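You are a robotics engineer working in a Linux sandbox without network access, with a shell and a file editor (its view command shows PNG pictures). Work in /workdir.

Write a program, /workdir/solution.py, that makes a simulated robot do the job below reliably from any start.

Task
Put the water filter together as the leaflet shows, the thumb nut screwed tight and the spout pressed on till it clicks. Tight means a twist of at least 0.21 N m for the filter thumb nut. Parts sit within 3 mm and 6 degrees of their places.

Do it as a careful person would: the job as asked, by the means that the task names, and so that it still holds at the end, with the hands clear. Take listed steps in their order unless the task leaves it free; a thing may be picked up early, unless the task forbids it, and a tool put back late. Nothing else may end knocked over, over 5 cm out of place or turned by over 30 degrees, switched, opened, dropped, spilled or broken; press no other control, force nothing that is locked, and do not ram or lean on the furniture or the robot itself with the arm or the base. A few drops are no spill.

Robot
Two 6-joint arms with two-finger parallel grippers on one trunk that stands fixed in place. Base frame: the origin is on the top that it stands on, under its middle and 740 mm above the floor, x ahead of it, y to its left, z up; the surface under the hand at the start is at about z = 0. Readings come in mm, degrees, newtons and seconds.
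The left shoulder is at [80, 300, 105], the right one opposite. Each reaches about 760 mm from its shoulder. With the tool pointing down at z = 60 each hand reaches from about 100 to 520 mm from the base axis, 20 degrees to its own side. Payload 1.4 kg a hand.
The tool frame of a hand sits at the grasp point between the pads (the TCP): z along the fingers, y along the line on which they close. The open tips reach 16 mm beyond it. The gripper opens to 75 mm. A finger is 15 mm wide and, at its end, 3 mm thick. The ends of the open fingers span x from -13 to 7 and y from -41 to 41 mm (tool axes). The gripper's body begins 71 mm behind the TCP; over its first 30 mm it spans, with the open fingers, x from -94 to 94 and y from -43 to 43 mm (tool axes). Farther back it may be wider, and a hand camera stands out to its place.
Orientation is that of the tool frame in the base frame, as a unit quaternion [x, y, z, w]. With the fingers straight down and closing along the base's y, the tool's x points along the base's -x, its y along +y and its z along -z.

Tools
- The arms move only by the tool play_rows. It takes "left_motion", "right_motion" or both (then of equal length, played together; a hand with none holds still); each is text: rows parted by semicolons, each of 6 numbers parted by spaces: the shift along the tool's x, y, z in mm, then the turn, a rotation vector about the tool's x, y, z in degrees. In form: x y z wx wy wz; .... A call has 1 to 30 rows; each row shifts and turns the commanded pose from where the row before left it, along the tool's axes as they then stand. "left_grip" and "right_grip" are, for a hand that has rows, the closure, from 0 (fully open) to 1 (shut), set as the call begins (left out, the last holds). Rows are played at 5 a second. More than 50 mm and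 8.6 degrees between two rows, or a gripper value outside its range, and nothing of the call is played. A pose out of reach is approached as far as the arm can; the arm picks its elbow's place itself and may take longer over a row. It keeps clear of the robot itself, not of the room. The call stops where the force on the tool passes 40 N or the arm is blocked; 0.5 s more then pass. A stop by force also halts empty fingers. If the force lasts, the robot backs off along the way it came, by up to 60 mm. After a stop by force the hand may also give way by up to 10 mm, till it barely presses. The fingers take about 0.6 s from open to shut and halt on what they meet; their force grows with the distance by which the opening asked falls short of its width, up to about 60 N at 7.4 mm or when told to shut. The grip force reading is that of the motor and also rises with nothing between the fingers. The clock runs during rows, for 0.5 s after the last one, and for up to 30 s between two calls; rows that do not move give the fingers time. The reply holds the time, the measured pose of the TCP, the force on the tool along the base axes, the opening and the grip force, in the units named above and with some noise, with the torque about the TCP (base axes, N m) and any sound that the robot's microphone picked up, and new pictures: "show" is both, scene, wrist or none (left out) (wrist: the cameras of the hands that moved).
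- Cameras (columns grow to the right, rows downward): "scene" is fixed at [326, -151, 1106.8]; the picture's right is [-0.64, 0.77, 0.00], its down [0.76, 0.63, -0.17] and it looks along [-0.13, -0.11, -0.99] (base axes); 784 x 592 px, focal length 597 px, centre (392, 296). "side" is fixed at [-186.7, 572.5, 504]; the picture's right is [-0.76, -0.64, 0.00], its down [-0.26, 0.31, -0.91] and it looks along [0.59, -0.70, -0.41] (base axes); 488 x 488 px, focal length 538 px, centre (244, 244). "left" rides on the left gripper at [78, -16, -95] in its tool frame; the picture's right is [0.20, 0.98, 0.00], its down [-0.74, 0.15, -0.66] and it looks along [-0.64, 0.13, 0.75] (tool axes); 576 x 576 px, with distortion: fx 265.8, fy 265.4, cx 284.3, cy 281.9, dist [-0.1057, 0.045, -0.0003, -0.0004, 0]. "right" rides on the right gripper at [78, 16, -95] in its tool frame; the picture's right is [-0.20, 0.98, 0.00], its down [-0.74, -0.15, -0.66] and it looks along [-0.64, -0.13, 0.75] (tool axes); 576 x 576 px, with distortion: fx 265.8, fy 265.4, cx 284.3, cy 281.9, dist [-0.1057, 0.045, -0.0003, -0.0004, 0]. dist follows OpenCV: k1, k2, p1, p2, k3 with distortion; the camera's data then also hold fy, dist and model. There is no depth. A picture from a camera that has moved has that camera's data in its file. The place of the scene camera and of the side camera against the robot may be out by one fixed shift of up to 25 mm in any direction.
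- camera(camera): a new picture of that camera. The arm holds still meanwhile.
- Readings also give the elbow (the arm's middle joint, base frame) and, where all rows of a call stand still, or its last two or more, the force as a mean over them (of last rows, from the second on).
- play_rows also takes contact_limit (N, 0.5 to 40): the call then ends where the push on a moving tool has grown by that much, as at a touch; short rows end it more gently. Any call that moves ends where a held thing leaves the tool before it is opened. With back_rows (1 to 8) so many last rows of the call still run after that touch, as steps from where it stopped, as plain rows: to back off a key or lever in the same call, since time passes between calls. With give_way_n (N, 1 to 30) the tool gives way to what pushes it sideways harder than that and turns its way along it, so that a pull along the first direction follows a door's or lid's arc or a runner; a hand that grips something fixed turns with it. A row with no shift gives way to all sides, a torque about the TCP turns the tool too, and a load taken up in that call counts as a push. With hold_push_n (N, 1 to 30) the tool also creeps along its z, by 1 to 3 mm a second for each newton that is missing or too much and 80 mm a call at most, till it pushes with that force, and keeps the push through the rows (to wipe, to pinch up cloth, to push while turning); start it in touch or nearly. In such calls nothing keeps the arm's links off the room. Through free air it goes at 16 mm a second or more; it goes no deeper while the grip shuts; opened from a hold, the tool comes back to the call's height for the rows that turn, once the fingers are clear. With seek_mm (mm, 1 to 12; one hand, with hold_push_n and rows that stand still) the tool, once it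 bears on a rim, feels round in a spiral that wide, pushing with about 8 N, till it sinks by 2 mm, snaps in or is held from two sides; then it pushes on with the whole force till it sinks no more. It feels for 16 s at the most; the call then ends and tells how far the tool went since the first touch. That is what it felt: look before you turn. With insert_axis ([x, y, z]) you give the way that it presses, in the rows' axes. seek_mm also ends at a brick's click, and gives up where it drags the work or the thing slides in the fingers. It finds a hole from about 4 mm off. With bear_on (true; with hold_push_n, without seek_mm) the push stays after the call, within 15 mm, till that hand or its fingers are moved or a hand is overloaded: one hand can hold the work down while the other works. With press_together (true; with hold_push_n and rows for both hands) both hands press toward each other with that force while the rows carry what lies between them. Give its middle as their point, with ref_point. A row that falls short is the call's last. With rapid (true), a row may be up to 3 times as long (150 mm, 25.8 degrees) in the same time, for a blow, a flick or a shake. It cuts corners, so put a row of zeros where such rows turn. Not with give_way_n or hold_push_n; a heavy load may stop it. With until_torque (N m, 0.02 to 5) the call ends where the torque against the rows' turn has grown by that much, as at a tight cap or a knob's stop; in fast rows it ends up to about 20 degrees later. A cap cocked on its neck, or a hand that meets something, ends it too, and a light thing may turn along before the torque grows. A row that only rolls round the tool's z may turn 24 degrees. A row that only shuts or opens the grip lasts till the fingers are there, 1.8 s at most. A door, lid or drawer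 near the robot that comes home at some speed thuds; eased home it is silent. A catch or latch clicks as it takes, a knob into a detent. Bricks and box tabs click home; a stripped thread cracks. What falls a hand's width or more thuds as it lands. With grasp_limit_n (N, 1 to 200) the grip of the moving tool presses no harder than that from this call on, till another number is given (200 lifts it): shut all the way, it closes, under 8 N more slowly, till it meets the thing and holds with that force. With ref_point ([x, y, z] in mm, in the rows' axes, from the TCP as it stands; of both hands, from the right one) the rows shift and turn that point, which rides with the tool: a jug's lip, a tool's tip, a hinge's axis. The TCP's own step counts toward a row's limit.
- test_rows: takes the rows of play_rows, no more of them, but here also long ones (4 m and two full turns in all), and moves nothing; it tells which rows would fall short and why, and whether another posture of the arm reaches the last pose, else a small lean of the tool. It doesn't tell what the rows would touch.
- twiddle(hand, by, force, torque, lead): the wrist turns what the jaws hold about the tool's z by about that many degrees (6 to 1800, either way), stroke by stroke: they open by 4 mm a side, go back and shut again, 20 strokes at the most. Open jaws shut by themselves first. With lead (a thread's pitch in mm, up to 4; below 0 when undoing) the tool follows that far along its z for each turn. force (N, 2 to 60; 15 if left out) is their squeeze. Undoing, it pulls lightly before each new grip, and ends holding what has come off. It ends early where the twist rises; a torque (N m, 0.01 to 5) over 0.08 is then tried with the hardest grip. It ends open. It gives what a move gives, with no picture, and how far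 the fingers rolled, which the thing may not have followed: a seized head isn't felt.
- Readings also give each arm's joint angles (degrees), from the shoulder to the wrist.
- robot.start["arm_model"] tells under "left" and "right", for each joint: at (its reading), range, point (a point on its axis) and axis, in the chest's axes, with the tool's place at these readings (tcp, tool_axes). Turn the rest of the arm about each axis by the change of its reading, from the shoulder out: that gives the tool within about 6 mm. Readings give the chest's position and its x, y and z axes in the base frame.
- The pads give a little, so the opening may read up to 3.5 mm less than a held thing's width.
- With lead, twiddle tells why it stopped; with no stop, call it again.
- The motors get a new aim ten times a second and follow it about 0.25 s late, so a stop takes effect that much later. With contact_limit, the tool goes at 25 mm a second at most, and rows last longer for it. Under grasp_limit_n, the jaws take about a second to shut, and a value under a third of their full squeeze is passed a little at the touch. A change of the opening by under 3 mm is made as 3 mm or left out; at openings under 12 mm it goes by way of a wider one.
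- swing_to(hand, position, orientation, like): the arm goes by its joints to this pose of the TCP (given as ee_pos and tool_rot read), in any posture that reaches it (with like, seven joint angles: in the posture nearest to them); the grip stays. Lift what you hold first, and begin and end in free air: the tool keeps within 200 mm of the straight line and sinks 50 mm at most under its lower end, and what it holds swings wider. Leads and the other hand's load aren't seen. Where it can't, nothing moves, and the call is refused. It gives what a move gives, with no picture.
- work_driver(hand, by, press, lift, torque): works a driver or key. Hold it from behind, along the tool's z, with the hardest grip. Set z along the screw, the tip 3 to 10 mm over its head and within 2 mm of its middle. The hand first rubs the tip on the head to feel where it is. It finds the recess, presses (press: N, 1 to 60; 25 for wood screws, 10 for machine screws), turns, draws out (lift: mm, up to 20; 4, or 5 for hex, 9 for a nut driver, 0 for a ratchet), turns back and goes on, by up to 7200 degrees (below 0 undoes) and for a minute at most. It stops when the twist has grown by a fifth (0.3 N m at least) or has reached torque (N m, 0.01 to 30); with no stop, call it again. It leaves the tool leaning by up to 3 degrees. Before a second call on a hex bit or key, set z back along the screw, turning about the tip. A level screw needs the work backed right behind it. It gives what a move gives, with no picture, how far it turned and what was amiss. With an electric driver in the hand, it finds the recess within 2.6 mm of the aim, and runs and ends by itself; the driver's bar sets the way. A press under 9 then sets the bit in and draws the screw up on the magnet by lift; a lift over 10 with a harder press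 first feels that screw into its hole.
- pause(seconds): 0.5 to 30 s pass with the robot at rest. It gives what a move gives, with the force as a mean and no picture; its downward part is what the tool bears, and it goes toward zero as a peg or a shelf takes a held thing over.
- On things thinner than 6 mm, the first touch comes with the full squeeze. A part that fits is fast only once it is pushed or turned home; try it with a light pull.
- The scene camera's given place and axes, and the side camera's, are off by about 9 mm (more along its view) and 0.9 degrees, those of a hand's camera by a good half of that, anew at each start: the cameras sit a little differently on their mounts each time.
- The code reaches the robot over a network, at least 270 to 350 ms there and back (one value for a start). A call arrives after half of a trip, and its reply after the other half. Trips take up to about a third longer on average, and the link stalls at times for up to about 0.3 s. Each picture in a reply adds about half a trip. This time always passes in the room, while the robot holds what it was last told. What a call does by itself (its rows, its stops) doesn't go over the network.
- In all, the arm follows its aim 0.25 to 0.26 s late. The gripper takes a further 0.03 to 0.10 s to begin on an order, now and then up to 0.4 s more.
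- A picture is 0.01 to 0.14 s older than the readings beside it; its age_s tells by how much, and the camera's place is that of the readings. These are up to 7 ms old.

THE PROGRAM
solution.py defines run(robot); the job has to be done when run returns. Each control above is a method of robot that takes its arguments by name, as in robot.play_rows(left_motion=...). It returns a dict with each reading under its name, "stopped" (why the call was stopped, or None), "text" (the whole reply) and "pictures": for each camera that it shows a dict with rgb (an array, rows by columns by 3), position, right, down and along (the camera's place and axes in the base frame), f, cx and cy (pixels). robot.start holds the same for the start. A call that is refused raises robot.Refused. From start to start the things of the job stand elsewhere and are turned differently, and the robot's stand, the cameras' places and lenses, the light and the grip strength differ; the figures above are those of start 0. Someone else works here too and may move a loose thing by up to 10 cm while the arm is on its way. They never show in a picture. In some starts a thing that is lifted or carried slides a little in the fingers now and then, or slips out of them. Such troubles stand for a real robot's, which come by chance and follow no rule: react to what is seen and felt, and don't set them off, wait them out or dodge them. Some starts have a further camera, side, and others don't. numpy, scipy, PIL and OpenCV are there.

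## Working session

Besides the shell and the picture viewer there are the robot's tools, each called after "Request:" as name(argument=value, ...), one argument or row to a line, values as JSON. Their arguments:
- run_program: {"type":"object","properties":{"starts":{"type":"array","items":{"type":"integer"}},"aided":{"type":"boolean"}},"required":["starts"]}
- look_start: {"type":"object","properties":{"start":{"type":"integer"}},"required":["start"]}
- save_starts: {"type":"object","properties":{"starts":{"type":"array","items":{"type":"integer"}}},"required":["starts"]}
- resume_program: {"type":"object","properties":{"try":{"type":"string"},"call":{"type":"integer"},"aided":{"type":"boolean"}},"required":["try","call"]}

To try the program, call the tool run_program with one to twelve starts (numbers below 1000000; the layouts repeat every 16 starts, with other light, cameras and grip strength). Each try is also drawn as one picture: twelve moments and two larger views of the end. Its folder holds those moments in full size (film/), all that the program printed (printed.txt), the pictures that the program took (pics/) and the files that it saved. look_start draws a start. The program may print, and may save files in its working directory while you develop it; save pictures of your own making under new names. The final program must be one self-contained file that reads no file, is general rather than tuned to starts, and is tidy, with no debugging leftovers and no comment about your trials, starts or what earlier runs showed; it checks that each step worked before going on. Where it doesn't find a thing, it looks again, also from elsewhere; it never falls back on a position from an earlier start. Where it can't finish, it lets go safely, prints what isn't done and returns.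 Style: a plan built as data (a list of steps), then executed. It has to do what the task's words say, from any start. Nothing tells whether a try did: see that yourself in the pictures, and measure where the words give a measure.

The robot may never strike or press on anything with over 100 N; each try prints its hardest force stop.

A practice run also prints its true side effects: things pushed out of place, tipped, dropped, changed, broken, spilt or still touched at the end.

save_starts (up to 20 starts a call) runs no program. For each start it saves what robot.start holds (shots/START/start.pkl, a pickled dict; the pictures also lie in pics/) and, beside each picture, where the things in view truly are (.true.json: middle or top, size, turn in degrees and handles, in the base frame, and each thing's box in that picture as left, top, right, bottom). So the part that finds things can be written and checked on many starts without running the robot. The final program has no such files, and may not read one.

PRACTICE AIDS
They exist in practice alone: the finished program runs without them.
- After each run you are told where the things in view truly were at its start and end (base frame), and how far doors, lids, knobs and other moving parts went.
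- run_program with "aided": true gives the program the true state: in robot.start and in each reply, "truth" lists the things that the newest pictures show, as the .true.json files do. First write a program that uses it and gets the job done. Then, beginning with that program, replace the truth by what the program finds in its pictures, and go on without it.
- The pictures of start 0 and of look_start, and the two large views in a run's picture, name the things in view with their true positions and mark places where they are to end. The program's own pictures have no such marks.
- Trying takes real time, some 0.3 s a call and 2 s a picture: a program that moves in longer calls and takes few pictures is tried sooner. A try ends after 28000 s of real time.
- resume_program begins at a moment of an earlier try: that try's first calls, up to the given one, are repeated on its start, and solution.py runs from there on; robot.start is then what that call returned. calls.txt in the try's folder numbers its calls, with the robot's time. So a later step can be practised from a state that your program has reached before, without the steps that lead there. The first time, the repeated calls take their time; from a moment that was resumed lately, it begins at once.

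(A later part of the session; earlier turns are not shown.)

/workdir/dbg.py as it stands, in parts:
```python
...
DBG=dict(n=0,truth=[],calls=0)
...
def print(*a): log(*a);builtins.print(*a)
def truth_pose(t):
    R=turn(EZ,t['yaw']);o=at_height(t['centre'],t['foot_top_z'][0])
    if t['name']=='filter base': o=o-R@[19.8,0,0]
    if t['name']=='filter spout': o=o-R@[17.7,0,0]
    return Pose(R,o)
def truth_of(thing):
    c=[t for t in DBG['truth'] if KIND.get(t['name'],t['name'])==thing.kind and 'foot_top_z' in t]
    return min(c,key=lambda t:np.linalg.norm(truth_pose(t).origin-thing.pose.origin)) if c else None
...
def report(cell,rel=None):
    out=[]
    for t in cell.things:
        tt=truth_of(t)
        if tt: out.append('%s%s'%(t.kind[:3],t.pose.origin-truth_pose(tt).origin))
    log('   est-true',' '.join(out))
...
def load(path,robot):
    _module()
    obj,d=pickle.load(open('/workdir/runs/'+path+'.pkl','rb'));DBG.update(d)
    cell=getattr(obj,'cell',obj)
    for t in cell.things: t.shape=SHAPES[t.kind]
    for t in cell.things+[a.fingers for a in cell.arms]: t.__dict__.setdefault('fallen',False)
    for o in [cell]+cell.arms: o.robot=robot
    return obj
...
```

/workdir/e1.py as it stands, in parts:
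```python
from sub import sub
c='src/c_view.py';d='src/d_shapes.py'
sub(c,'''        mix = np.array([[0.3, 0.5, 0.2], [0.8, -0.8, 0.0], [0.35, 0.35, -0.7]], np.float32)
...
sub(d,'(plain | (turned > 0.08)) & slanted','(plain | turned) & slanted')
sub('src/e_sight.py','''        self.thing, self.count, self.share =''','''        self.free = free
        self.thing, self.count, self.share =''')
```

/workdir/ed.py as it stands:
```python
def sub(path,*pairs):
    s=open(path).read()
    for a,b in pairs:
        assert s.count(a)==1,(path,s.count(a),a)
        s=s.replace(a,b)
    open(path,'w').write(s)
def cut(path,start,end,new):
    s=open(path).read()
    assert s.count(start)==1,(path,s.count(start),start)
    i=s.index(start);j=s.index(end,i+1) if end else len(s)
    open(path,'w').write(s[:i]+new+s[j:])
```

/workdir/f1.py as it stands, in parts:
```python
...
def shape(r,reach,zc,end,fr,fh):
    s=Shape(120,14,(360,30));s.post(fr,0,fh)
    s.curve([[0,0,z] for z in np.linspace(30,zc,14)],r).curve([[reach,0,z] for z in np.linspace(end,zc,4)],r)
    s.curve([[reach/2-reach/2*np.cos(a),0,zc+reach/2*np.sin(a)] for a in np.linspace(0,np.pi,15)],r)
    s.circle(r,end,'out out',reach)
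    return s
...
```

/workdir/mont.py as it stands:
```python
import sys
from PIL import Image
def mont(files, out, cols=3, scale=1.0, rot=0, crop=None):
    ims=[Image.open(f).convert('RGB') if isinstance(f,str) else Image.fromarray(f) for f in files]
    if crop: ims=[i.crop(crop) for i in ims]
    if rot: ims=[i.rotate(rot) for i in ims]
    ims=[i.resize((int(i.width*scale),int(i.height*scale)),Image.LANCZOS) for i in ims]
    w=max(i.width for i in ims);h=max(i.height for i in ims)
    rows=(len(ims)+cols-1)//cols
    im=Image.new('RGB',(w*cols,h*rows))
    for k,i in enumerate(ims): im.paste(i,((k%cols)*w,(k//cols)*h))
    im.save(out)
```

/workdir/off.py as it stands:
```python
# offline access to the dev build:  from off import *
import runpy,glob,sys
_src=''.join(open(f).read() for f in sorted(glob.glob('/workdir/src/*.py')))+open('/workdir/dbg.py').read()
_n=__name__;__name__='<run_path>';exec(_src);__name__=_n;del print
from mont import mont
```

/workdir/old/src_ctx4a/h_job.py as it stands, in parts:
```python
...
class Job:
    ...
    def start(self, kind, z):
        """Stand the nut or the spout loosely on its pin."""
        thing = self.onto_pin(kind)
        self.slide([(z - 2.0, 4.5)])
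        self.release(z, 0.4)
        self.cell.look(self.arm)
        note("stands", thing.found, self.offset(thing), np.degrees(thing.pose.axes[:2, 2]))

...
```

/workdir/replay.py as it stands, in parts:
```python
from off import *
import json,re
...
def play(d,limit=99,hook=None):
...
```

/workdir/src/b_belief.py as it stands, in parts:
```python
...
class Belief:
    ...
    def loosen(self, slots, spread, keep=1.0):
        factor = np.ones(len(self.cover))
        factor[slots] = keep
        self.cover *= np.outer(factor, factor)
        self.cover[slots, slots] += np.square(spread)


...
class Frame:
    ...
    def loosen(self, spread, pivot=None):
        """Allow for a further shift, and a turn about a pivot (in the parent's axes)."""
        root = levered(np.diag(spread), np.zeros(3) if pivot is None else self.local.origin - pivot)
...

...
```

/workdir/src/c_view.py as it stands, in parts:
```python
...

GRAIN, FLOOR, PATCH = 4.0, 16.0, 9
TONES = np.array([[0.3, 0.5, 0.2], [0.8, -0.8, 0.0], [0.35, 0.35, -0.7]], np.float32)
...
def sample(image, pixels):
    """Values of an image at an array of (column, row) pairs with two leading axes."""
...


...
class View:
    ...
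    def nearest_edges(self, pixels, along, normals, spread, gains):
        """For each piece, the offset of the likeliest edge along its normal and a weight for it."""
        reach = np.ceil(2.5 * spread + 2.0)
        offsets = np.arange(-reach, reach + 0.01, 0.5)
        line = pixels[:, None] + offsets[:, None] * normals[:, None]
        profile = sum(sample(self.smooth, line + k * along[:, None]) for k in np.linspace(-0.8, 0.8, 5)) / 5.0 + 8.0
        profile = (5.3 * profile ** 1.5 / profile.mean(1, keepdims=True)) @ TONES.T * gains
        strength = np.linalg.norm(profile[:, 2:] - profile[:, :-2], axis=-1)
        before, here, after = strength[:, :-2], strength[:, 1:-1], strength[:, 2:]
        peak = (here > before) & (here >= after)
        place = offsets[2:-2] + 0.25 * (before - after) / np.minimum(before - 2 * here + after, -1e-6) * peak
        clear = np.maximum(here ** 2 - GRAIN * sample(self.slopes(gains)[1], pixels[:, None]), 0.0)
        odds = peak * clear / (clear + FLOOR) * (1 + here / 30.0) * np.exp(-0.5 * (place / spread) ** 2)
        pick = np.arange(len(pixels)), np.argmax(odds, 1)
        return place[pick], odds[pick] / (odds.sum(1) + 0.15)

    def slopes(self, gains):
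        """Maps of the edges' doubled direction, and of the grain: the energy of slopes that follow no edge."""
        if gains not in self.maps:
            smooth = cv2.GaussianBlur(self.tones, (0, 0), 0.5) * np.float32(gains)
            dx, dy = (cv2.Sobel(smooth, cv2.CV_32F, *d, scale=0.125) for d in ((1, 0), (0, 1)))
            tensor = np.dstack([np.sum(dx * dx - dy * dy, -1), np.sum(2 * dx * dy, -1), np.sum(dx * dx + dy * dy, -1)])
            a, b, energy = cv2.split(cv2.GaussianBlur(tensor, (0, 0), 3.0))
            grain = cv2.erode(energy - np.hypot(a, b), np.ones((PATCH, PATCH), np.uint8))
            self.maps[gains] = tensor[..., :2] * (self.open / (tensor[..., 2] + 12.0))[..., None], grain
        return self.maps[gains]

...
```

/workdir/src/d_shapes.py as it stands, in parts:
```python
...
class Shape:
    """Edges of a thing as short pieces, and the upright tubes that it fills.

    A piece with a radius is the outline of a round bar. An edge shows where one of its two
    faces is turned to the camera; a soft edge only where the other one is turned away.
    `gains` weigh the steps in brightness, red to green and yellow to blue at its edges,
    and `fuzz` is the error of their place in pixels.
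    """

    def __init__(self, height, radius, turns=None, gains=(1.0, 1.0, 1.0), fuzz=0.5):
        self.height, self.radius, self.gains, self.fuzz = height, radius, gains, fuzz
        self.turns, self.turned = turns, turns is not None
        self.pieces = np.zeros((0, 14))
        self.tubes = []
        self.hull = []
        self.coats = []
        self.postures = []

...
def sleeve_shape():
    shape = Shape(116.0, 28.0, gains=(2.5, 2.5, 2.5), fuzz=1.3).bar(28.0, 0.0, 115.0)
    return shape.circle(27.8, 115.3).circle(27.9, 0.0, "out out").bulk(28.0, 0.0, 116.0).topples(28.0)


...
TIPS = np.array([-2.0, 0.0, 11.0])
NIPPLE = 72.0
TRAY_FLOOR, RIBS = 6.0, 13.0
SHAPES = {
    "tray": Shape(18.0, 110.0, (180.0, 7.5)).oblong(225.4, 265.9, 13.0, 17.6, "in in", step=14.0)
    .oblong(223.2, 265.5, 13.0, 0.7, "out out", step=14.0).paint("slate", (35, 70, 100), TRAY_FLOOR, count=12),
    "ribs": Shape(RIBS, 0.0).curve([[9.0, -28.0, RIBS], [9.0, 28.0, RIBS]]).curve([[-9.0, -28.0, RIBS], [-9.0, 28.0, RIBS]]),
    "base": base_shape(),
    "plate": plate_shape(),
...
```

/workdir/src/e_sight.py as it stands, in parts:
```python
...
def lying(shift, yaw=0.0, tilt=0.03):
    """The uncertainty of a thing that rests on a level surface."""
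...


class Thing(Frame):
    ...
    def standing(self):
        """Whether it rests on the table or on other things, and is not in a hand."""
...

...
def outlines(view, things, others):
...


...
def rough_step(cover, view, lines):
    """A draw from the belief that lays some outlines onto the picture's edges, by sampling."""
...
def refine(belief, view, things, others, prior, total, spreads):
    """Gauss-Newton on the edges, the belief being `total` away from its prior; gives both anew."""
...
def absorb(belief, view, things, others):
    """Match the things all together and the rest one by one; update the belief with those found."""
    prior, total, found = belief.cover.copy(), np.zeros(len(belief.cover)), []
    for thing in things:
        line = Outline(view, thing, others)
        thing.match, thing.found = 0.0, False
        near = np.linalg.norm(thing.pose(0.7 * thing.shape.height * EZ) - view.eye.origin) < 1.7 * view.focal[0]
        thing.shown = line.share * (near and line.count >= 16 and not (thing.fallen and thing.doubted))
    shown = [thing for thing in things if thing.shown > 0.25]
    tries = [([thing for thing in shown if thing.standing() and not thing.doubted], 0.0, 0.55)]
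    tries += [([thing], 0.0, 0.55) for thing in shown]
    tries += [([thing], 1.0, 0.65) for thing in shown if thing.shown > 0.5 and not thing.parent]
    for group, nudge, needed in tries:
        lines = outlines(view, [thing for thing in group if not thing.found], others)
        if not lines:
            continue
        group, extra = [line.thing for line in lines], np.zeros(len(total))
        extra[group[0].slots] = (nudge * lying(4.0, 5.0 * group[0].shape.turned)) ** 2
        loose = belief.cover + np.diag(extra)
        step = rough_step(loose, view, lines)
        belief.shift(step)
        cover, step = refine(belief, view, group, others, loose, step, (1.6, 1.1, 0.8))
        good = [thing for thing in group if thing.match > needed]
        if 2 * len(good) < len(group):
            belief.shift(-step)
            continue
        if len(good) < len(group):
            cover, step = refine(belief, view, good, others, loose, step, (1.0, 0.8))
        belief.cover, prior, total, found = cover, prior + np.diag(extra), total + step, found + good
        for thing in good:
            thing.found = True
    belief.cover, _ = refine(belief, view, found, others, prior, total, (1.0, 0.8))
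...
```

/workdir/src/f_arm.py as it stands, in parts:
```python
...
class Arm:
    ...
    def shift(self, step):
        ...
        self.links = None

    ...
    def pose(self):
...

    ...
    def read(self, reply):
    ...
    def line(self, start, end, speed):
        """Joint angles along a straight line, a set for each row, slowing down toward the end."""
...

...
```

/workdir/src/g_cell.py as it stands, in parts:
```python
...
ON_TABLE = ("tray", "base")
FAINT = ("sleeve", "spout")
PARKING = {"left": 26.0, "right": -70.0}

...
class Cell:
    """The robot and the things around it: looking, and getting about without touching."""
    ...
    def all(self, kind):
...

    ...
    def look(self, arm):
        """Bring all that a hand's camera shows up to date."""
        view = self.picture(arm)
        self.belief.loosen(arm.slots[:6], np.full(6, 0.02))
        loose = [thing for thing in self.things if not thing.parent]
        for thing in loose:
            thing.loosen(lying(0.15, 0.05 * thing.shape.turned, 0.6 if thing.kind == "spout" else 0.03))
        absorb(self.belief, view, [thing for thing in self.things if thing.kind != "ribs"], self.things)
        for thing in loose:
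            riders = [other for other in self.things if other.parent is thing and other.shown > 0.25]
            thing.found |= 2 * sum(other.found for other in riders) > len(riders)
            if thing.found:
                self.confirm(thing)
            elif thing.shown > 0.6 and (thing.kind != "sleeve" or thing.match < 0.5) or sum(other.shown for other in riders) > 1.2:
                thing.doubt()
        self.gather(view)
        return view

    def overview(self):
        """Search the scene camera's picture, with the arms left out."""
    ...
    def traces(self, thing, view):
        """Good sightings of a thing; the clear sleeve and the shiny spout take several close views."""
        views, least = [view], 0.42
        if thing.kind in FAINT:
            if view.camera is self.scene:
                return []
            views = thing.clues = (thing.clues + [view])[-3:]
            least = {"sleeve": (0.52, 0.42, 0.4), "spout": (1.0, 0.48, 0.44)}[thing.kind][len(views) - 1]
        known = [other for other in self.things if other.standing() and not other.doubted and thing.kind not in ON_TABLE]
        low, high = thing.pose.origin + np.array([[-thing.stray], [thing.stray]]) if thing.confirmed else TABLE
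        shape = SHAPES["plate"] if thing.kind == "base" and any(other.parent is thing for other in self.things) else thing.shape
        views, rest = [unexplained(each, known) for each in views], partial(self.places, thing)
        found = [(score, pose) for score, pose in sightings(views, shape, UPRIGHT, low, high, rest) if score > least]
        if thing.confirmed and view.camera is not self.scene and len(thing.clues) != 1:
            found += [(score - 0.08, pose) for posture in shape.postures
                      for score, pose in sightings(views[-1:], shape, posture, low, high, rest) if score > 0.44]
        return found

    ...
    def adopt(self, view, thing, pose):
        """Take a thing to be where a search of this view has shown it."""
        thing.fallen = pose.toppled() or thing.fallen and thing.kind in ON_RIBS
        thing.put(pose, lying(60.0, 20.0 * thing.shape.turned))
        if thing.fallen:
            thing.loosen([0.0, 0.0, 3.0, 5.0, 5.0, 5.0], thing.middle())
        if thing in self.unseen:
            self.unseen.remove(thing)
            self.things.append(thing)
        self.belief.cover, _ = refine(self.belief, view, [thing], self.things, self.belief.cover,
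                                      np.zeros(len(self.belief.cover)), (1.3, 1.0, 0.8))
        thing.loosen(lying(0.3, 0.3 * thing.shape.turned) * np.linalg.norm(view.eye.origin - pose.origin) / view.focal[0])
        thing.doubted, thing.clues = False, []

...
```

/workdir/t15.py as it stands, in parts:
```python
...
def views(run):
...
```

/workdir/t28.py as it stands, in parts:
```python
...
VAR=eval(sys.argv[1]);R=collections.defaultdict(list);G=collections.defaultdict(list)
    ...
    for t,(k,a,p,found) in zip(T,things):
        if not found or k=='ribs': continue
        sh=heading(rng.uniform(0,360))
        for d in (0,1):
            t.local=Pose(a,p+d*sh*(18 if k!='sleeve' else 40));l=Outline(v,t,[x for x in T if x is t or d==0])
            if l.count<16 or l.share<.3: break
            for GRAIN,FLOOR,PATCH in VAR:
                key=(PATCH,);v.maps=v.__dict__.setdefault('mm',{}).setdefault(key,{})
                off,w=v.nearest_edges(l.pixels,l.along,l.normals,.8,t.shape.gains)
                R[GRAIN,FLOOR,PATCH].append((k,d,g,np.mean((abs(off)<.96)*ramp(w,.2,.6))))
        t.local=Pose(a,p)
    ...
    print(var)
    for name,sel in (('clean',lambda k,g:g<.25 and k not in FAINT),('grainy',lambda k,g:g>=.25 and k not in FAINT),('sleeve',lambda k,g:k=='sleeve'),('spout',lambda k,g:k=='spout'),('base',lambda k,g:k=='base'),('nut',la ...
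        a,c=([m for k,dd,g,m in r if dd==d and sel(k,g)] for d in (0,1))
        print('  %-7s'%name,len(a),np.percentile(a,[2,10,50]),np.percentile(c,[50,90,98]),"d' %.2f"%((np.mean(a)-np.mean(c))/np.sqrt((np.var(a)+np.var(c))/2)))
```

```bash
cd /workdir && python3 - <<'E'
from ed import *
sub('src/c_view.py',
('''GRAIN * sample(self.slopes(gains)[1], pixels[:, None]), 0.0)''','''GRAIN * sample(self.slopes(gains)[1], pixels[:, None]) - (HALO * strength.max(1, keepdims=True)) ** 2, 0.0)'''),
('GRAIN, FLOOR, PATCH = 4.0, 16.0, 9','GRAIN, FLOOR, HALO = 4.0, 16.0, 0.1'),('(PATCH, PATCH)','(9, 9)'))
sub('t28.py',('for GRAIN,FLOOR,PATCH in VAR:','for GRAIN,FLOOR,HALO in VAR:'),("key=(PATCH,);v.maps=v.__dict__.setdefault('mm',{}).setdefault(key,{})","pass"),('R[GRAIN,FLOOR,PATCH]','R[GRAIN,FLOOR,HALO]'),
("for d in (0,1):\n            t.local","for d in (0,1,.17):\n            t.local"),
("('clean',lambda k,g:g<.25 and k not in FAINT),('grainy',lambda k,g:g>=.25 and k not in FAINT)","('tray',lambda k,g:k=='tray'),('most',lambda k,g:k not in FAINT+('tray',)),('white',lambda k,g:k[:3] in('lid','min'))"),
("a,c=([m for k,dd,g,m in r if dd==d and sel(k,g)] for d in (0,1))","a,c,e=([m for k,dd,g,m in r if dd==d and sel(k,g)] for d in (0,1,.17))"),
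("np.percentile(c,[50,90,98]),","np.percentile(c,[50,90,98]),np.percentile(e,[50,90]),"))
E
OMP_NUM_THREADS=1 python3 t28.py "[(0,16,0),(2,16,0),(2,16,.12),(2,16,.2)]" | tail -n +2
```

```text
(0, 16, 0)
  tray    158 [0.54 0.72 0.92] [0.16 0.41 0.56] [0.39 0.61] d' 5.09
  most    680 [0.62 0.73 0.9 ] [0.19 0.32 0.39] [0.29 0.42] d' 7.21
  white   184 [0.7  0.78 0.93] [0.17 0.29 0.34] [0.27 0.4 ] d' 8.80
  sleeve  69 [0.38 0.49 0.66] [0.26 0.38 0.46] [0.36 0.53] d' 3.31
  spout   82 [0.69 0.77 0.86] [0.24 0.34 0.41] [0.38 0.56] d' 7.62
  base    105 [0.63 0.7  0.8 ] [0.19 0.27 0.34] [0.27 0.4 ] d' 9.08
  nut     78 [0.54 0.62 0.81] [0.21 0.34 0.38] [0.29 0.43] d' 5.64
(2, 16, 0)
  tray    158 [0.54 0.7  0.92] [0.13 0.39 0.52] [0.38 0.6 ] d' 5.25
  most    680 [0.61 0.72 0.9 ] [0.14 0.23 0.3 ] [0.26 0.39] d' 8.14
  white   184 [0.68 0.77 0.92] [0.13 0.22 0.28] [0.24 0.36] d' 9.91
  sleeve  69 [0.29 0.41 0.62] [0.16 0.24 0.33] [0.29 0.4 ] d' 3.72
  spout   82 [0.65 0.72 0.82] [0.19 0.28 0.33] [0.33 0.5 ] d' 8.60
  base    105 [0.62 0.68 0.78] [0.15 0.22 0.3 ] [0.22 0.35] d' 10.06
  nut     78 [0.54 0.61 0.78] [0.13 0.22 0.25] [0.23 0.39] d' 6.91
(2, 16, 0.12)
  tray    158 [0.54 0.67 0.9 ] [0.13 0.38 0.52] [0.38 0.6 ] d' 5.04
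  most    680 [0.6  0.72 0.9 ] [0.14 0.23 0.3 ] [0.24 0.38] d' 8.11
  white   184 [0.68 0.76 0.92] [0.12 0.21 0.27] [0.22 0.34] d' 9.95
  sleeve  69 [0.29 0.38 0.61] [0.16 0.24 0.33] [0.28 0.4 ] d' 3.65
  spout   82 [0.64 0.72 0.82] [0.19 0.28 0.31] [0.33 0.49] d' 8.64
  base    105 [0.6  0.68 0.77] [0.14 0.21 0.29] [0.22 0.34] d' 10.28
  nut     78 [0.54 0.61 0.78] [0.13 0.22 0.24] [0.22 0.36] d' 6.90
(2, 16, 0.2)
  tray    158 [0.52 0.63 0.89] [0.12 0.37 0.52] [0.38 0.59] d' 4.77
  most    680 [0.6  0.72 0.9 ] [0.13 0.22 0.29] [0.23 0.38] d' 8.09
  white   184 [0.67 0.76 0.92] [0.12 0.21 0.26] [0.21 0.32] d' 9.99
  sleeve  69 [0.25 0.35 0.59] [0.15 0.23 0.33] [0.25 0.39] d' 3.47
  spout   82 [0.61 0.71 0.8 ] [0.18 0.27 0.31] [0.32 0.48] d' 8.58
  base    105 [0.59 0.67 0.76] [0.14 0.21 0.28] [0.21 0.32] d' 10.38
  nut     78 [0.54 0.61 0.77] [0.12 0.22 0.24] [0.2  0.35] d' 6.90
```

```bash
cd /workdir && python3 - <<'E'
from ed import *
sub('src/c_view.py',
('''GRAIN * sample(self.slopes(gains)[1], pixels[:, None]) - (HALO * strength.max(1, keepdims=True)) ** 2, 0.0)''','''2.0 * sample(self.slopes(gains)[1], pixels[:, None]), 0.0)'''),
('GRAIN, FLOOR, HALO = 4.0, 16.0, 0.1\n',''),('FLOOR','16.0'))
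sub('t28.py',("pass","SHAPES['tray'].gains=(GRAIN,)*3"),("if not found or k=='ribs'","if not found or k!='tray'"),("        a,c,e=","        if name!='tray': continue\n        a,c,e="))
E
OMP_NUM_THREADS=1 python3 t28.py "[(1.,0,0),(.5,0,0),(.3,0,0),(.2,0,0),(.12,0,0)]" | tail -n +2;  OMP_NUM_THREADS=1 python3 t22.py | grep -v "^ \["
```

```text
(1.0, 0, 0)
  tray    158 [0.54 0.7  0.92] [0.14 0.48 0.61] [0.43 0.66] d' 4.69
(0.5, 0, 0)
  tray    158 [0.52 0.69 0.91] [0.11 0.44 0.54] [0.42 0.65] d' 4.87
(0.3, 0, 0)
  tray    158 [0.52 0.66 0.88] [0.08 0.41 0.48] [0.4  0.61] d' 4.95
(0.2, 0, 0)
  tray    158 [0.47 0.64 0.86] [0.06 0.35 0.47] [0.37 0.55] d' 4.86
(0.12, 0, 0)
  tray    158 [0.39 0.53 0.72] [0.03 0.29 0.42] [0.31 0.52] d' 4.49
0 110 0.9454545454545454
[[ 0.479  0.491  0.608  0.772  0.898  0.924  0.943]
25 106 0.4056603773584906
[[ 0.142  0.228  0.348  0.558  0.749  0.828  0.852]
50 99 0.0
[[ 0.093  0.124  0.161  0.267  0.381  0.434  0.441]
```

```bash
cd /workdir && python3 - <<'E'
from ed import *
sub('src/d_shapes.py',('Shape(18.0, 110.0, (180.0, 7.5))','Shape(18.0, 110.0, (180.0, 7.5), (0.3, 0.3, 0.3))'),
('gains=(1.0, 1.0, 1.0), fuzz=0.5):\n        self.height, self.radius, self.gains, self.fuzz = height, radius, gains, fuzz','gains=(1.0, 1.0, 1.0), fuzz=0.5, least=0.55):\n        self.height, self.radius, self.gains, self.fuzz, self.least = height, radius, gains, fuzz, least'),
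('''at its edges,
    and `fuzz` is the error of their place in pixels.''','''at its edges,
    `fuzz` is the error of their place in pixels, and `least` the share of them that has to match.'''),
('fuzz=1.3)','fuzz=1.3, least=0.46)'))
sub('src/g_cell.py',(''' and (thing.kind != "sleeve" or thing.match < 0.5) or sum(''',''' or sum('''))
cut('src/e_sight.py','''    shown = [thing for thing in things if thing.shown > 0.25]''','''        if 2 * len(good) < len(group):''','''    shown = sorted((thing for thing in things if thing.shown > 0.25), key=lambda thing: (thing.kind in FAINT, thing.kind == "tray", thing.shown < 0.7))
    tries = [([thing for thing in shown if thing.standing() and not thing.doubted], 0.0)] + [([thing], 0.0) for thing in shown]
    tries += [([thing], 1.0) for thing in shown if thing.shown > 0.5 and not thing.parent]
    for group, nudge in tries:
        lines = outlines(view, [thing for thing in group if not thing.found], others)
        if not lines:
            continue
        group, extra = [line.thing for line in lines], np.zeros(len(total))
        extra[group[0].slots] = (nudge * lying(4.0, 5.0 * group[0].shape.turned)) ** 2
        loose = belief.cover + np.diag(extra)
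        step = rough_step(loose, view, lines)
        belief.shift(step)
        cover, step = refine(belief, view, group, others, loose, step, (1.6, 1.1, 0.8))
        good = [line.thing for line in lines if line.thing.match > line.thing.shape.least + 0.1 * nudge + max(5.0 / line.count - 0.15, 0.0)]
''')
sub('src/g_cell.py',('FAINT = ("sleeve", "spout")\n',''))
sub('src/d_shapes.py',('NIPPLE = 72.0\n','NIPPLE = 72.0\nFAINT = ("sleeve", "spout")\n'))
E
cat > t27.py <<'E'
exec(open('off.py').read());exec(open('replay.py').read().replace('from off import *',''))
def log(*a):
    if 'spotted' in a and DBG['n']==0 and not os.environ.get('V') and a[2] not in('tray','base'): return
    builtins.print(*a)
_s=sightings
def sightings(views,shape,posture,*a):
    f=_s(views,shape,posture,*a)
    if shape is SHAPES['spout']: log('      spout',len(views),[('%.2f'%s,np.round(p.origin[:2])) for s,p in f[:2]],'single',[('%.2f'%s,np.round(p.origin[:2])) for s,p in _s(views[-1:],shape,posture,*a)[:2]])
    return f
for r in sys.argv[2:]: report(play(r,int(sys.argv[1])))
E
OMP_NUM_THREADS=1 python3 t27.py 7 030_start19 030_start16 | cut -c1-200
```

```text
   spotted base 0.85 [348.7  97.7  -0. ] 179
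   spotted tray 0.53 [284.1 412.6  -0. ] 106
   spotted tray 0.48 [ 337.8 -219.7   -0. ] 91
      spout 1 [('0.43', array([371., 351.])), ('0.43', array([378., 351.]))] single [('0.43', array([371., 351.])), ('0.43', array([378., 351.]))]Traceback (most recent call last):
  File "/workdir/t27.py", line 10, in <module>
    for r in sys.argv[2:]: report(play(r,int(sys.argv[1])))
                                  ~~~~^^^^^^^^^^^^^^^^^^^^
  File "<string>", line 36, in play
  File "<string>", line 1960, in look
  File "/workdir/t27.py", line 3, in log
    if 'spotted' in a and DBG['n']==0 and not os.environ.get('V') and a[2] not in('tray','base'): return
       ^^^^^^^^^^^^^^
ValueError: The truth value of an array with more than one element is ambiguous. Use a.any() or a.all()
```

```bash
cd /workdir && sed -i "s/if 'spotted' in a and/if str(a[1])=='spotted' and/" t27.py && cat > t29.py <<'E'
exec(open('off.py').read())
import json
def note(*a): pass
class R:
    def camera(s,camera): return s.start
_s=sightings
def sightings(views,shape,*a):
    f=_s(views,shape,*a)
    if shape is SHAPES['tray']: F[:]=f
    return f
F=[]
for g in (1.,.5,.3):
  SHAPES['tray'].gains=(g,)*3;E=[];S=[];X=[]
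  for s in range(0,32):
    r=R();r.start=pickle.load(open(f'shots/{s}/start.pkl','rb'));Cell.WANTED=(('tray','tray','base'),('lid','resin cartridge'));cell=Cell(r);cell.overview()
    DBG['truth']=json.load(open(f'shots/{s}/pics/000_scene.true.json'))['things']
    for t in cell.all('tray'):
        tt=truth_of(t);e=(t.pose.origin-truth_pose(tt).origin)[:2]
        S.append(max([sc for sc,p in F if np.linalg.norm(p.origin-t.pose.origin)<30]))
        o=cell.all('lid' if 'hous' in tt['name'] else 'resin cartridge')
        if o and truth_of(o[0]): E.append(np.linalg.norm(e-(o[0].pose.origin-truth_pose(truth_of(o[0])).origin)[:2]))
    X.append(max([0]+[sc for sc,p in F if all(np.linalg.norm(p.origin-t.pose.origin)>190 for t in cell.all('tray'))]))
  print(g,len(S),np.round(np.sort(S)[:6]*100),'false',np.round(np.sort(X)[-4:]*100),'err',np.sort(E)[::-1][:14],np.median(E),flush=True)
E
OMP_NUM_THREADS=1 timeout 570 python3 t29.py
```

```text
1.0 55 [54. 58. 62. 64. 65. 68.] false [23. 27. 39. 40.] err [47.2 37.7 27.5 18.  16.7 16.4 14.3 13.6 13.1 11.1 10.7  9.6  9.2  8.9] 6.357731383897789
0.5 55 [43. 48. 52. 52. 55. 55.] false [21. 24. 31. 32.] err [27.4 17.4 16.4 15.9 13.9 13.7 13.2 13.2 12.  11.3 10.4 10.4 10.2  9.6] 5.995073739229682
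0.3 49 [45. 46. 46. 46. 47. 48.] false [37. 40. 40. 41.] err [46.5 25.7 21.2 17.6 13.8 12.7 12.   9.9  9.6  9.4  8.3  8.1  8.   7.5] 5.072863715096114
```

```bash
cd /workdir && python3 - <<'E'
from ed import *
sub('src/d_shapes.py',('(0.3, 0.3, 0.3))','(0.5, 0.5, 0.5))'))
sub('src/g_cell.py',('views, least = [view], 0.42','views, least = [view], 0.36 if thing.kind == "tray" else 0.42'),
('''        thing.loosen(lying(0.3, 0.3 * thing.shape.turned) * np.linalg.norm(view.eye.origin - pose.origin) / view.focal[0])
''','''        pixel = np.linalg.norm(view.eye.origin - pose.origin) / view.focal[0]
        thing.loosen(pixel * (lying(3.5, 0.8) if thing.kind == "tray" else lying(0.4, 0.3 * thing.shape.turned)))
'''))
sub('src/e_sight.py',('''    tries = [([thing for thing in shown if thing.standing() and not thing.doubted], 0.0)] + [([thing], 0.0) for thing in shown]
''','''    trusted = [thing for thing in shown if thing.standing() and not thing.doubted and (thing.confirmed or thing.kind != "tray")]
    tries = [(trusted, 0.0)] + [([thing], 0.0) for thing in shown]
'''))
E
OMP_NUM_THREADS=1 python3 t27.py 10 030_start19 030_start16 | cut -c1-200
```

```text
   spotted base 0.85 [348.7  97.7  -0. ] 179
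   spotted tray 0.68 [284.1 412.5  -0. ] 106
   spotted tray 0.66 [ 337.9 -219.9   -0. ] 91
      spout 1 [('0.46', array([378., 343.])), ('0.40', array([377., 343.]))] single [('0.46', array([378., 343.])), ('0.40', array([377., 343.]))]
   look 0 c0 l jump [ 8.1 -1.   2.8 -1.7 -3.4  2.8] tr10 li10 nu6
      spout 2 [('0.40', array([388., 343.])), ('0.35', array([388., 342.]))] single [('0.46', array([366., 337.])), ('0.35', array([369., 338.]))]
   look 1 c0 l jump [ 1.4 -0.1  1.2 -0.  -0.3 -0.8] tr10 li9 nu7 ri10 sl9
      spout 3 [('0.43', array([388., 343.])), ('0.34', array([388., 343.]))] single [('0.47', array([388., 343.])), ('0.47', array([388., 343.]))]
   look 2 c0 l jump [ 1.3  1.2  0.7  0.5 -0.1 -0.4] ba9 tr9 li9 nu8 ri9 sl7
   spotted disc 0.68 [ 268.1 -244.8   13. ] -0
      spout 3 [('0.11', array([ 353., -328.])), ('0.11', array([ 355., -329.]))] single [('0.23', array([ 353., -328.])), ('0.22', array([ 353., -329.]))]
   look 3 c0 r jump [11.2 -2.5  7.4 -1.2 -4.8  4. ] tr10 mi8 re10 di10 DI5 di6 ca10
      spout 3 [('0.19', array([ 350., -330.])), ('0.19', array([ 347., -265.]))] single [('0.36', array([ 349., -253.])), ('0.35', array([ 348., -252.]))]
   look 4 c0 r jump [-1.6 -1.8  1.7 -0.4 -0.4 -0.3] tr10 mi9 re10 di10 di9 di10 ca8
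      spout 3 [('0.19', array([ 352., -327.])), ('0.19', array([ 351., -251.]))] single [('0.22', array([ 365., -200.])), ('0.21', array([ 366., -200.]))]
   look 5 c0 r jump [ 2.1 -1.7 -1.5 -0.7  0.2  0. ] tr9 mi9 re10 di10 di10 di9 ca8
   spotted nut 0.75 [239.5 310.4   6. ] 0
      spout 3 [('0.19', array([377., 343.])), ('0.19', array([372., 343.]))] single [('0.35', array([377., 343.])), ('0.34', array([372., 343.]))]
   look 6 c0 l jump [-0.2 -0.3  0.1 -0.  -0.1 -0. ] tr9 li9 NU7 ri9 sl10
      spout 3 [('0.30', array([371., 341.])), ('0.22', array([373., 342.]))] single [('0.33', array([368., 339.])), ('0.32', array([372., 340.]))]
   look 7 c0 l jump [-0.3  0.3 -0.3  0.1  0.   0.1] tr10 li10 nu8 ri10 sl8
      spout 3 [('0.37', array([391., 343.])), ('0.32', array([378., 342.]))] single [('0.44', array([391., 342.])), ('0.44', array([391., 342.]))]
   look 8 c0 l jump [ 0.7 -0.3  0.1 -0.  -0.1 -0.1] ba9 tr9 li9 nu7 ri10 sl7
   est-true bas[ 8.6 -3.3 -0.1] tra[ 8.7 -2.7  0. ] tra[ 9.6 -3.8 -0.2] lid[ 8.2 -2.4 -0.3] min[ 8.1 -4.4  0. ] res[ 8.2 -4.1  0. ] dis[ 8.4 -3.8  0.1] dis[ 8.2 -3.9  0. ] dis[ 8.3 -3.8  0. ] nut[ 8. 
   spotted tray 0.73 [ 363.4 -558.5    0. ] 91
   spotted base 0.68 [ 354.5 -237.7    0. ] -56
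   spotted tray 0.58 [310.1  57.7  -0. ] 92
      spout 1 [('0.18', array([ 225., -587.])), ('0.18', array([ 224., -570.]))] single [('0.18', array([ 225., -587.])), ('0.18', array([ 224., -570.]))]
   look 0 c0 r jump [12.1 -6.   6.2 -1.3 -1.8  0.3] tr10 mi10 re10 di10 di10 DI0 ca9
      spout 2 [('0.20', array([ 361., -489.])), ('0.19', array([ 370., -436.]))] single [('0.24', array([ 362., -555.])), ('0.21', array([ 361., -488.]))]
   look 1 c0 r jump [-4.6  2.9  1.2 -0.2 -0.3  0. ] tr10 ba8 mi9 re9 di10 di10 di10 ca9
      spout 3 [('0.18', array([ 354., -543.])), ('0.17', array([ 356., -544.]))] single [('0.27', array([ 357., -609.])), ('0.25', array([ 354., -543.]))]
   look 2 c0 r jump [-0.7 -2.1 -0.9 -0.3  0.3 -0.2] tr8 mi10 re9 di10 di10 di10 ca7
      spout 3 [('0.30', array([394.,  19.])), ('0.25', array([396.,  18.]))] single [('0.49', array([394.,  19.])), ('0.41', array([396.,  18.]))]
   look 3 c0 l jump [12.9 -7.5  6.3 -3.  -2.4  1. ] tr9 li9 ri10 nu7
   spotted nut 0.65 [240.6  14.8   6. ] -0
   spotted sleeve 0.46 [391.2 135.2   6. ] 0
      spout 3 [('0.45', array([395.,  18.])), ('0.45', array([395.,  18.]))] single [('0.49', array([383.,  21.])), ('0.46', array([395.,  18.]))]
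   spotted spout 0.45 [395.3  18.2   6. ] -178
   look 4 c0 l jump [-0.9 -0.3  1.   0.4 -0.4 -0.4] tr9 li9 ri10 NU6
   look 5 c0 l jump [ 0.7 -0.6  0.2  0.2 -0.2 -0.8] ba8 tr10 li9 ri10 nu9 sl5 sp8
   look 6 c0 r jump [ 6.7  0.7 -0.7  0.2  0.1 -0.1] tr10 ba8 mi10 sp8
   look 7 c0 r jump [2.9 0.7 0.2 0.  0.1 0. ] tr8 li8 ri8 nu7
   look 8 c0 r jump [ 0.  -0.3 -0.4 -0.   0.1 -0. ] TR5 li10 ri8 nu6
   est-true tra[13.6  0.2  0. ] bas[11.1  1.5 -0.2] tra[10.9  0.6  0.1] lid[ -31.   296.8 -130.1] min[  55.3 -244.1  -97. ] res[  56.8 -379.   -60. ] rin[-107.7  350.2   -9. ] dis[ -64.  -313.    -8.9
```

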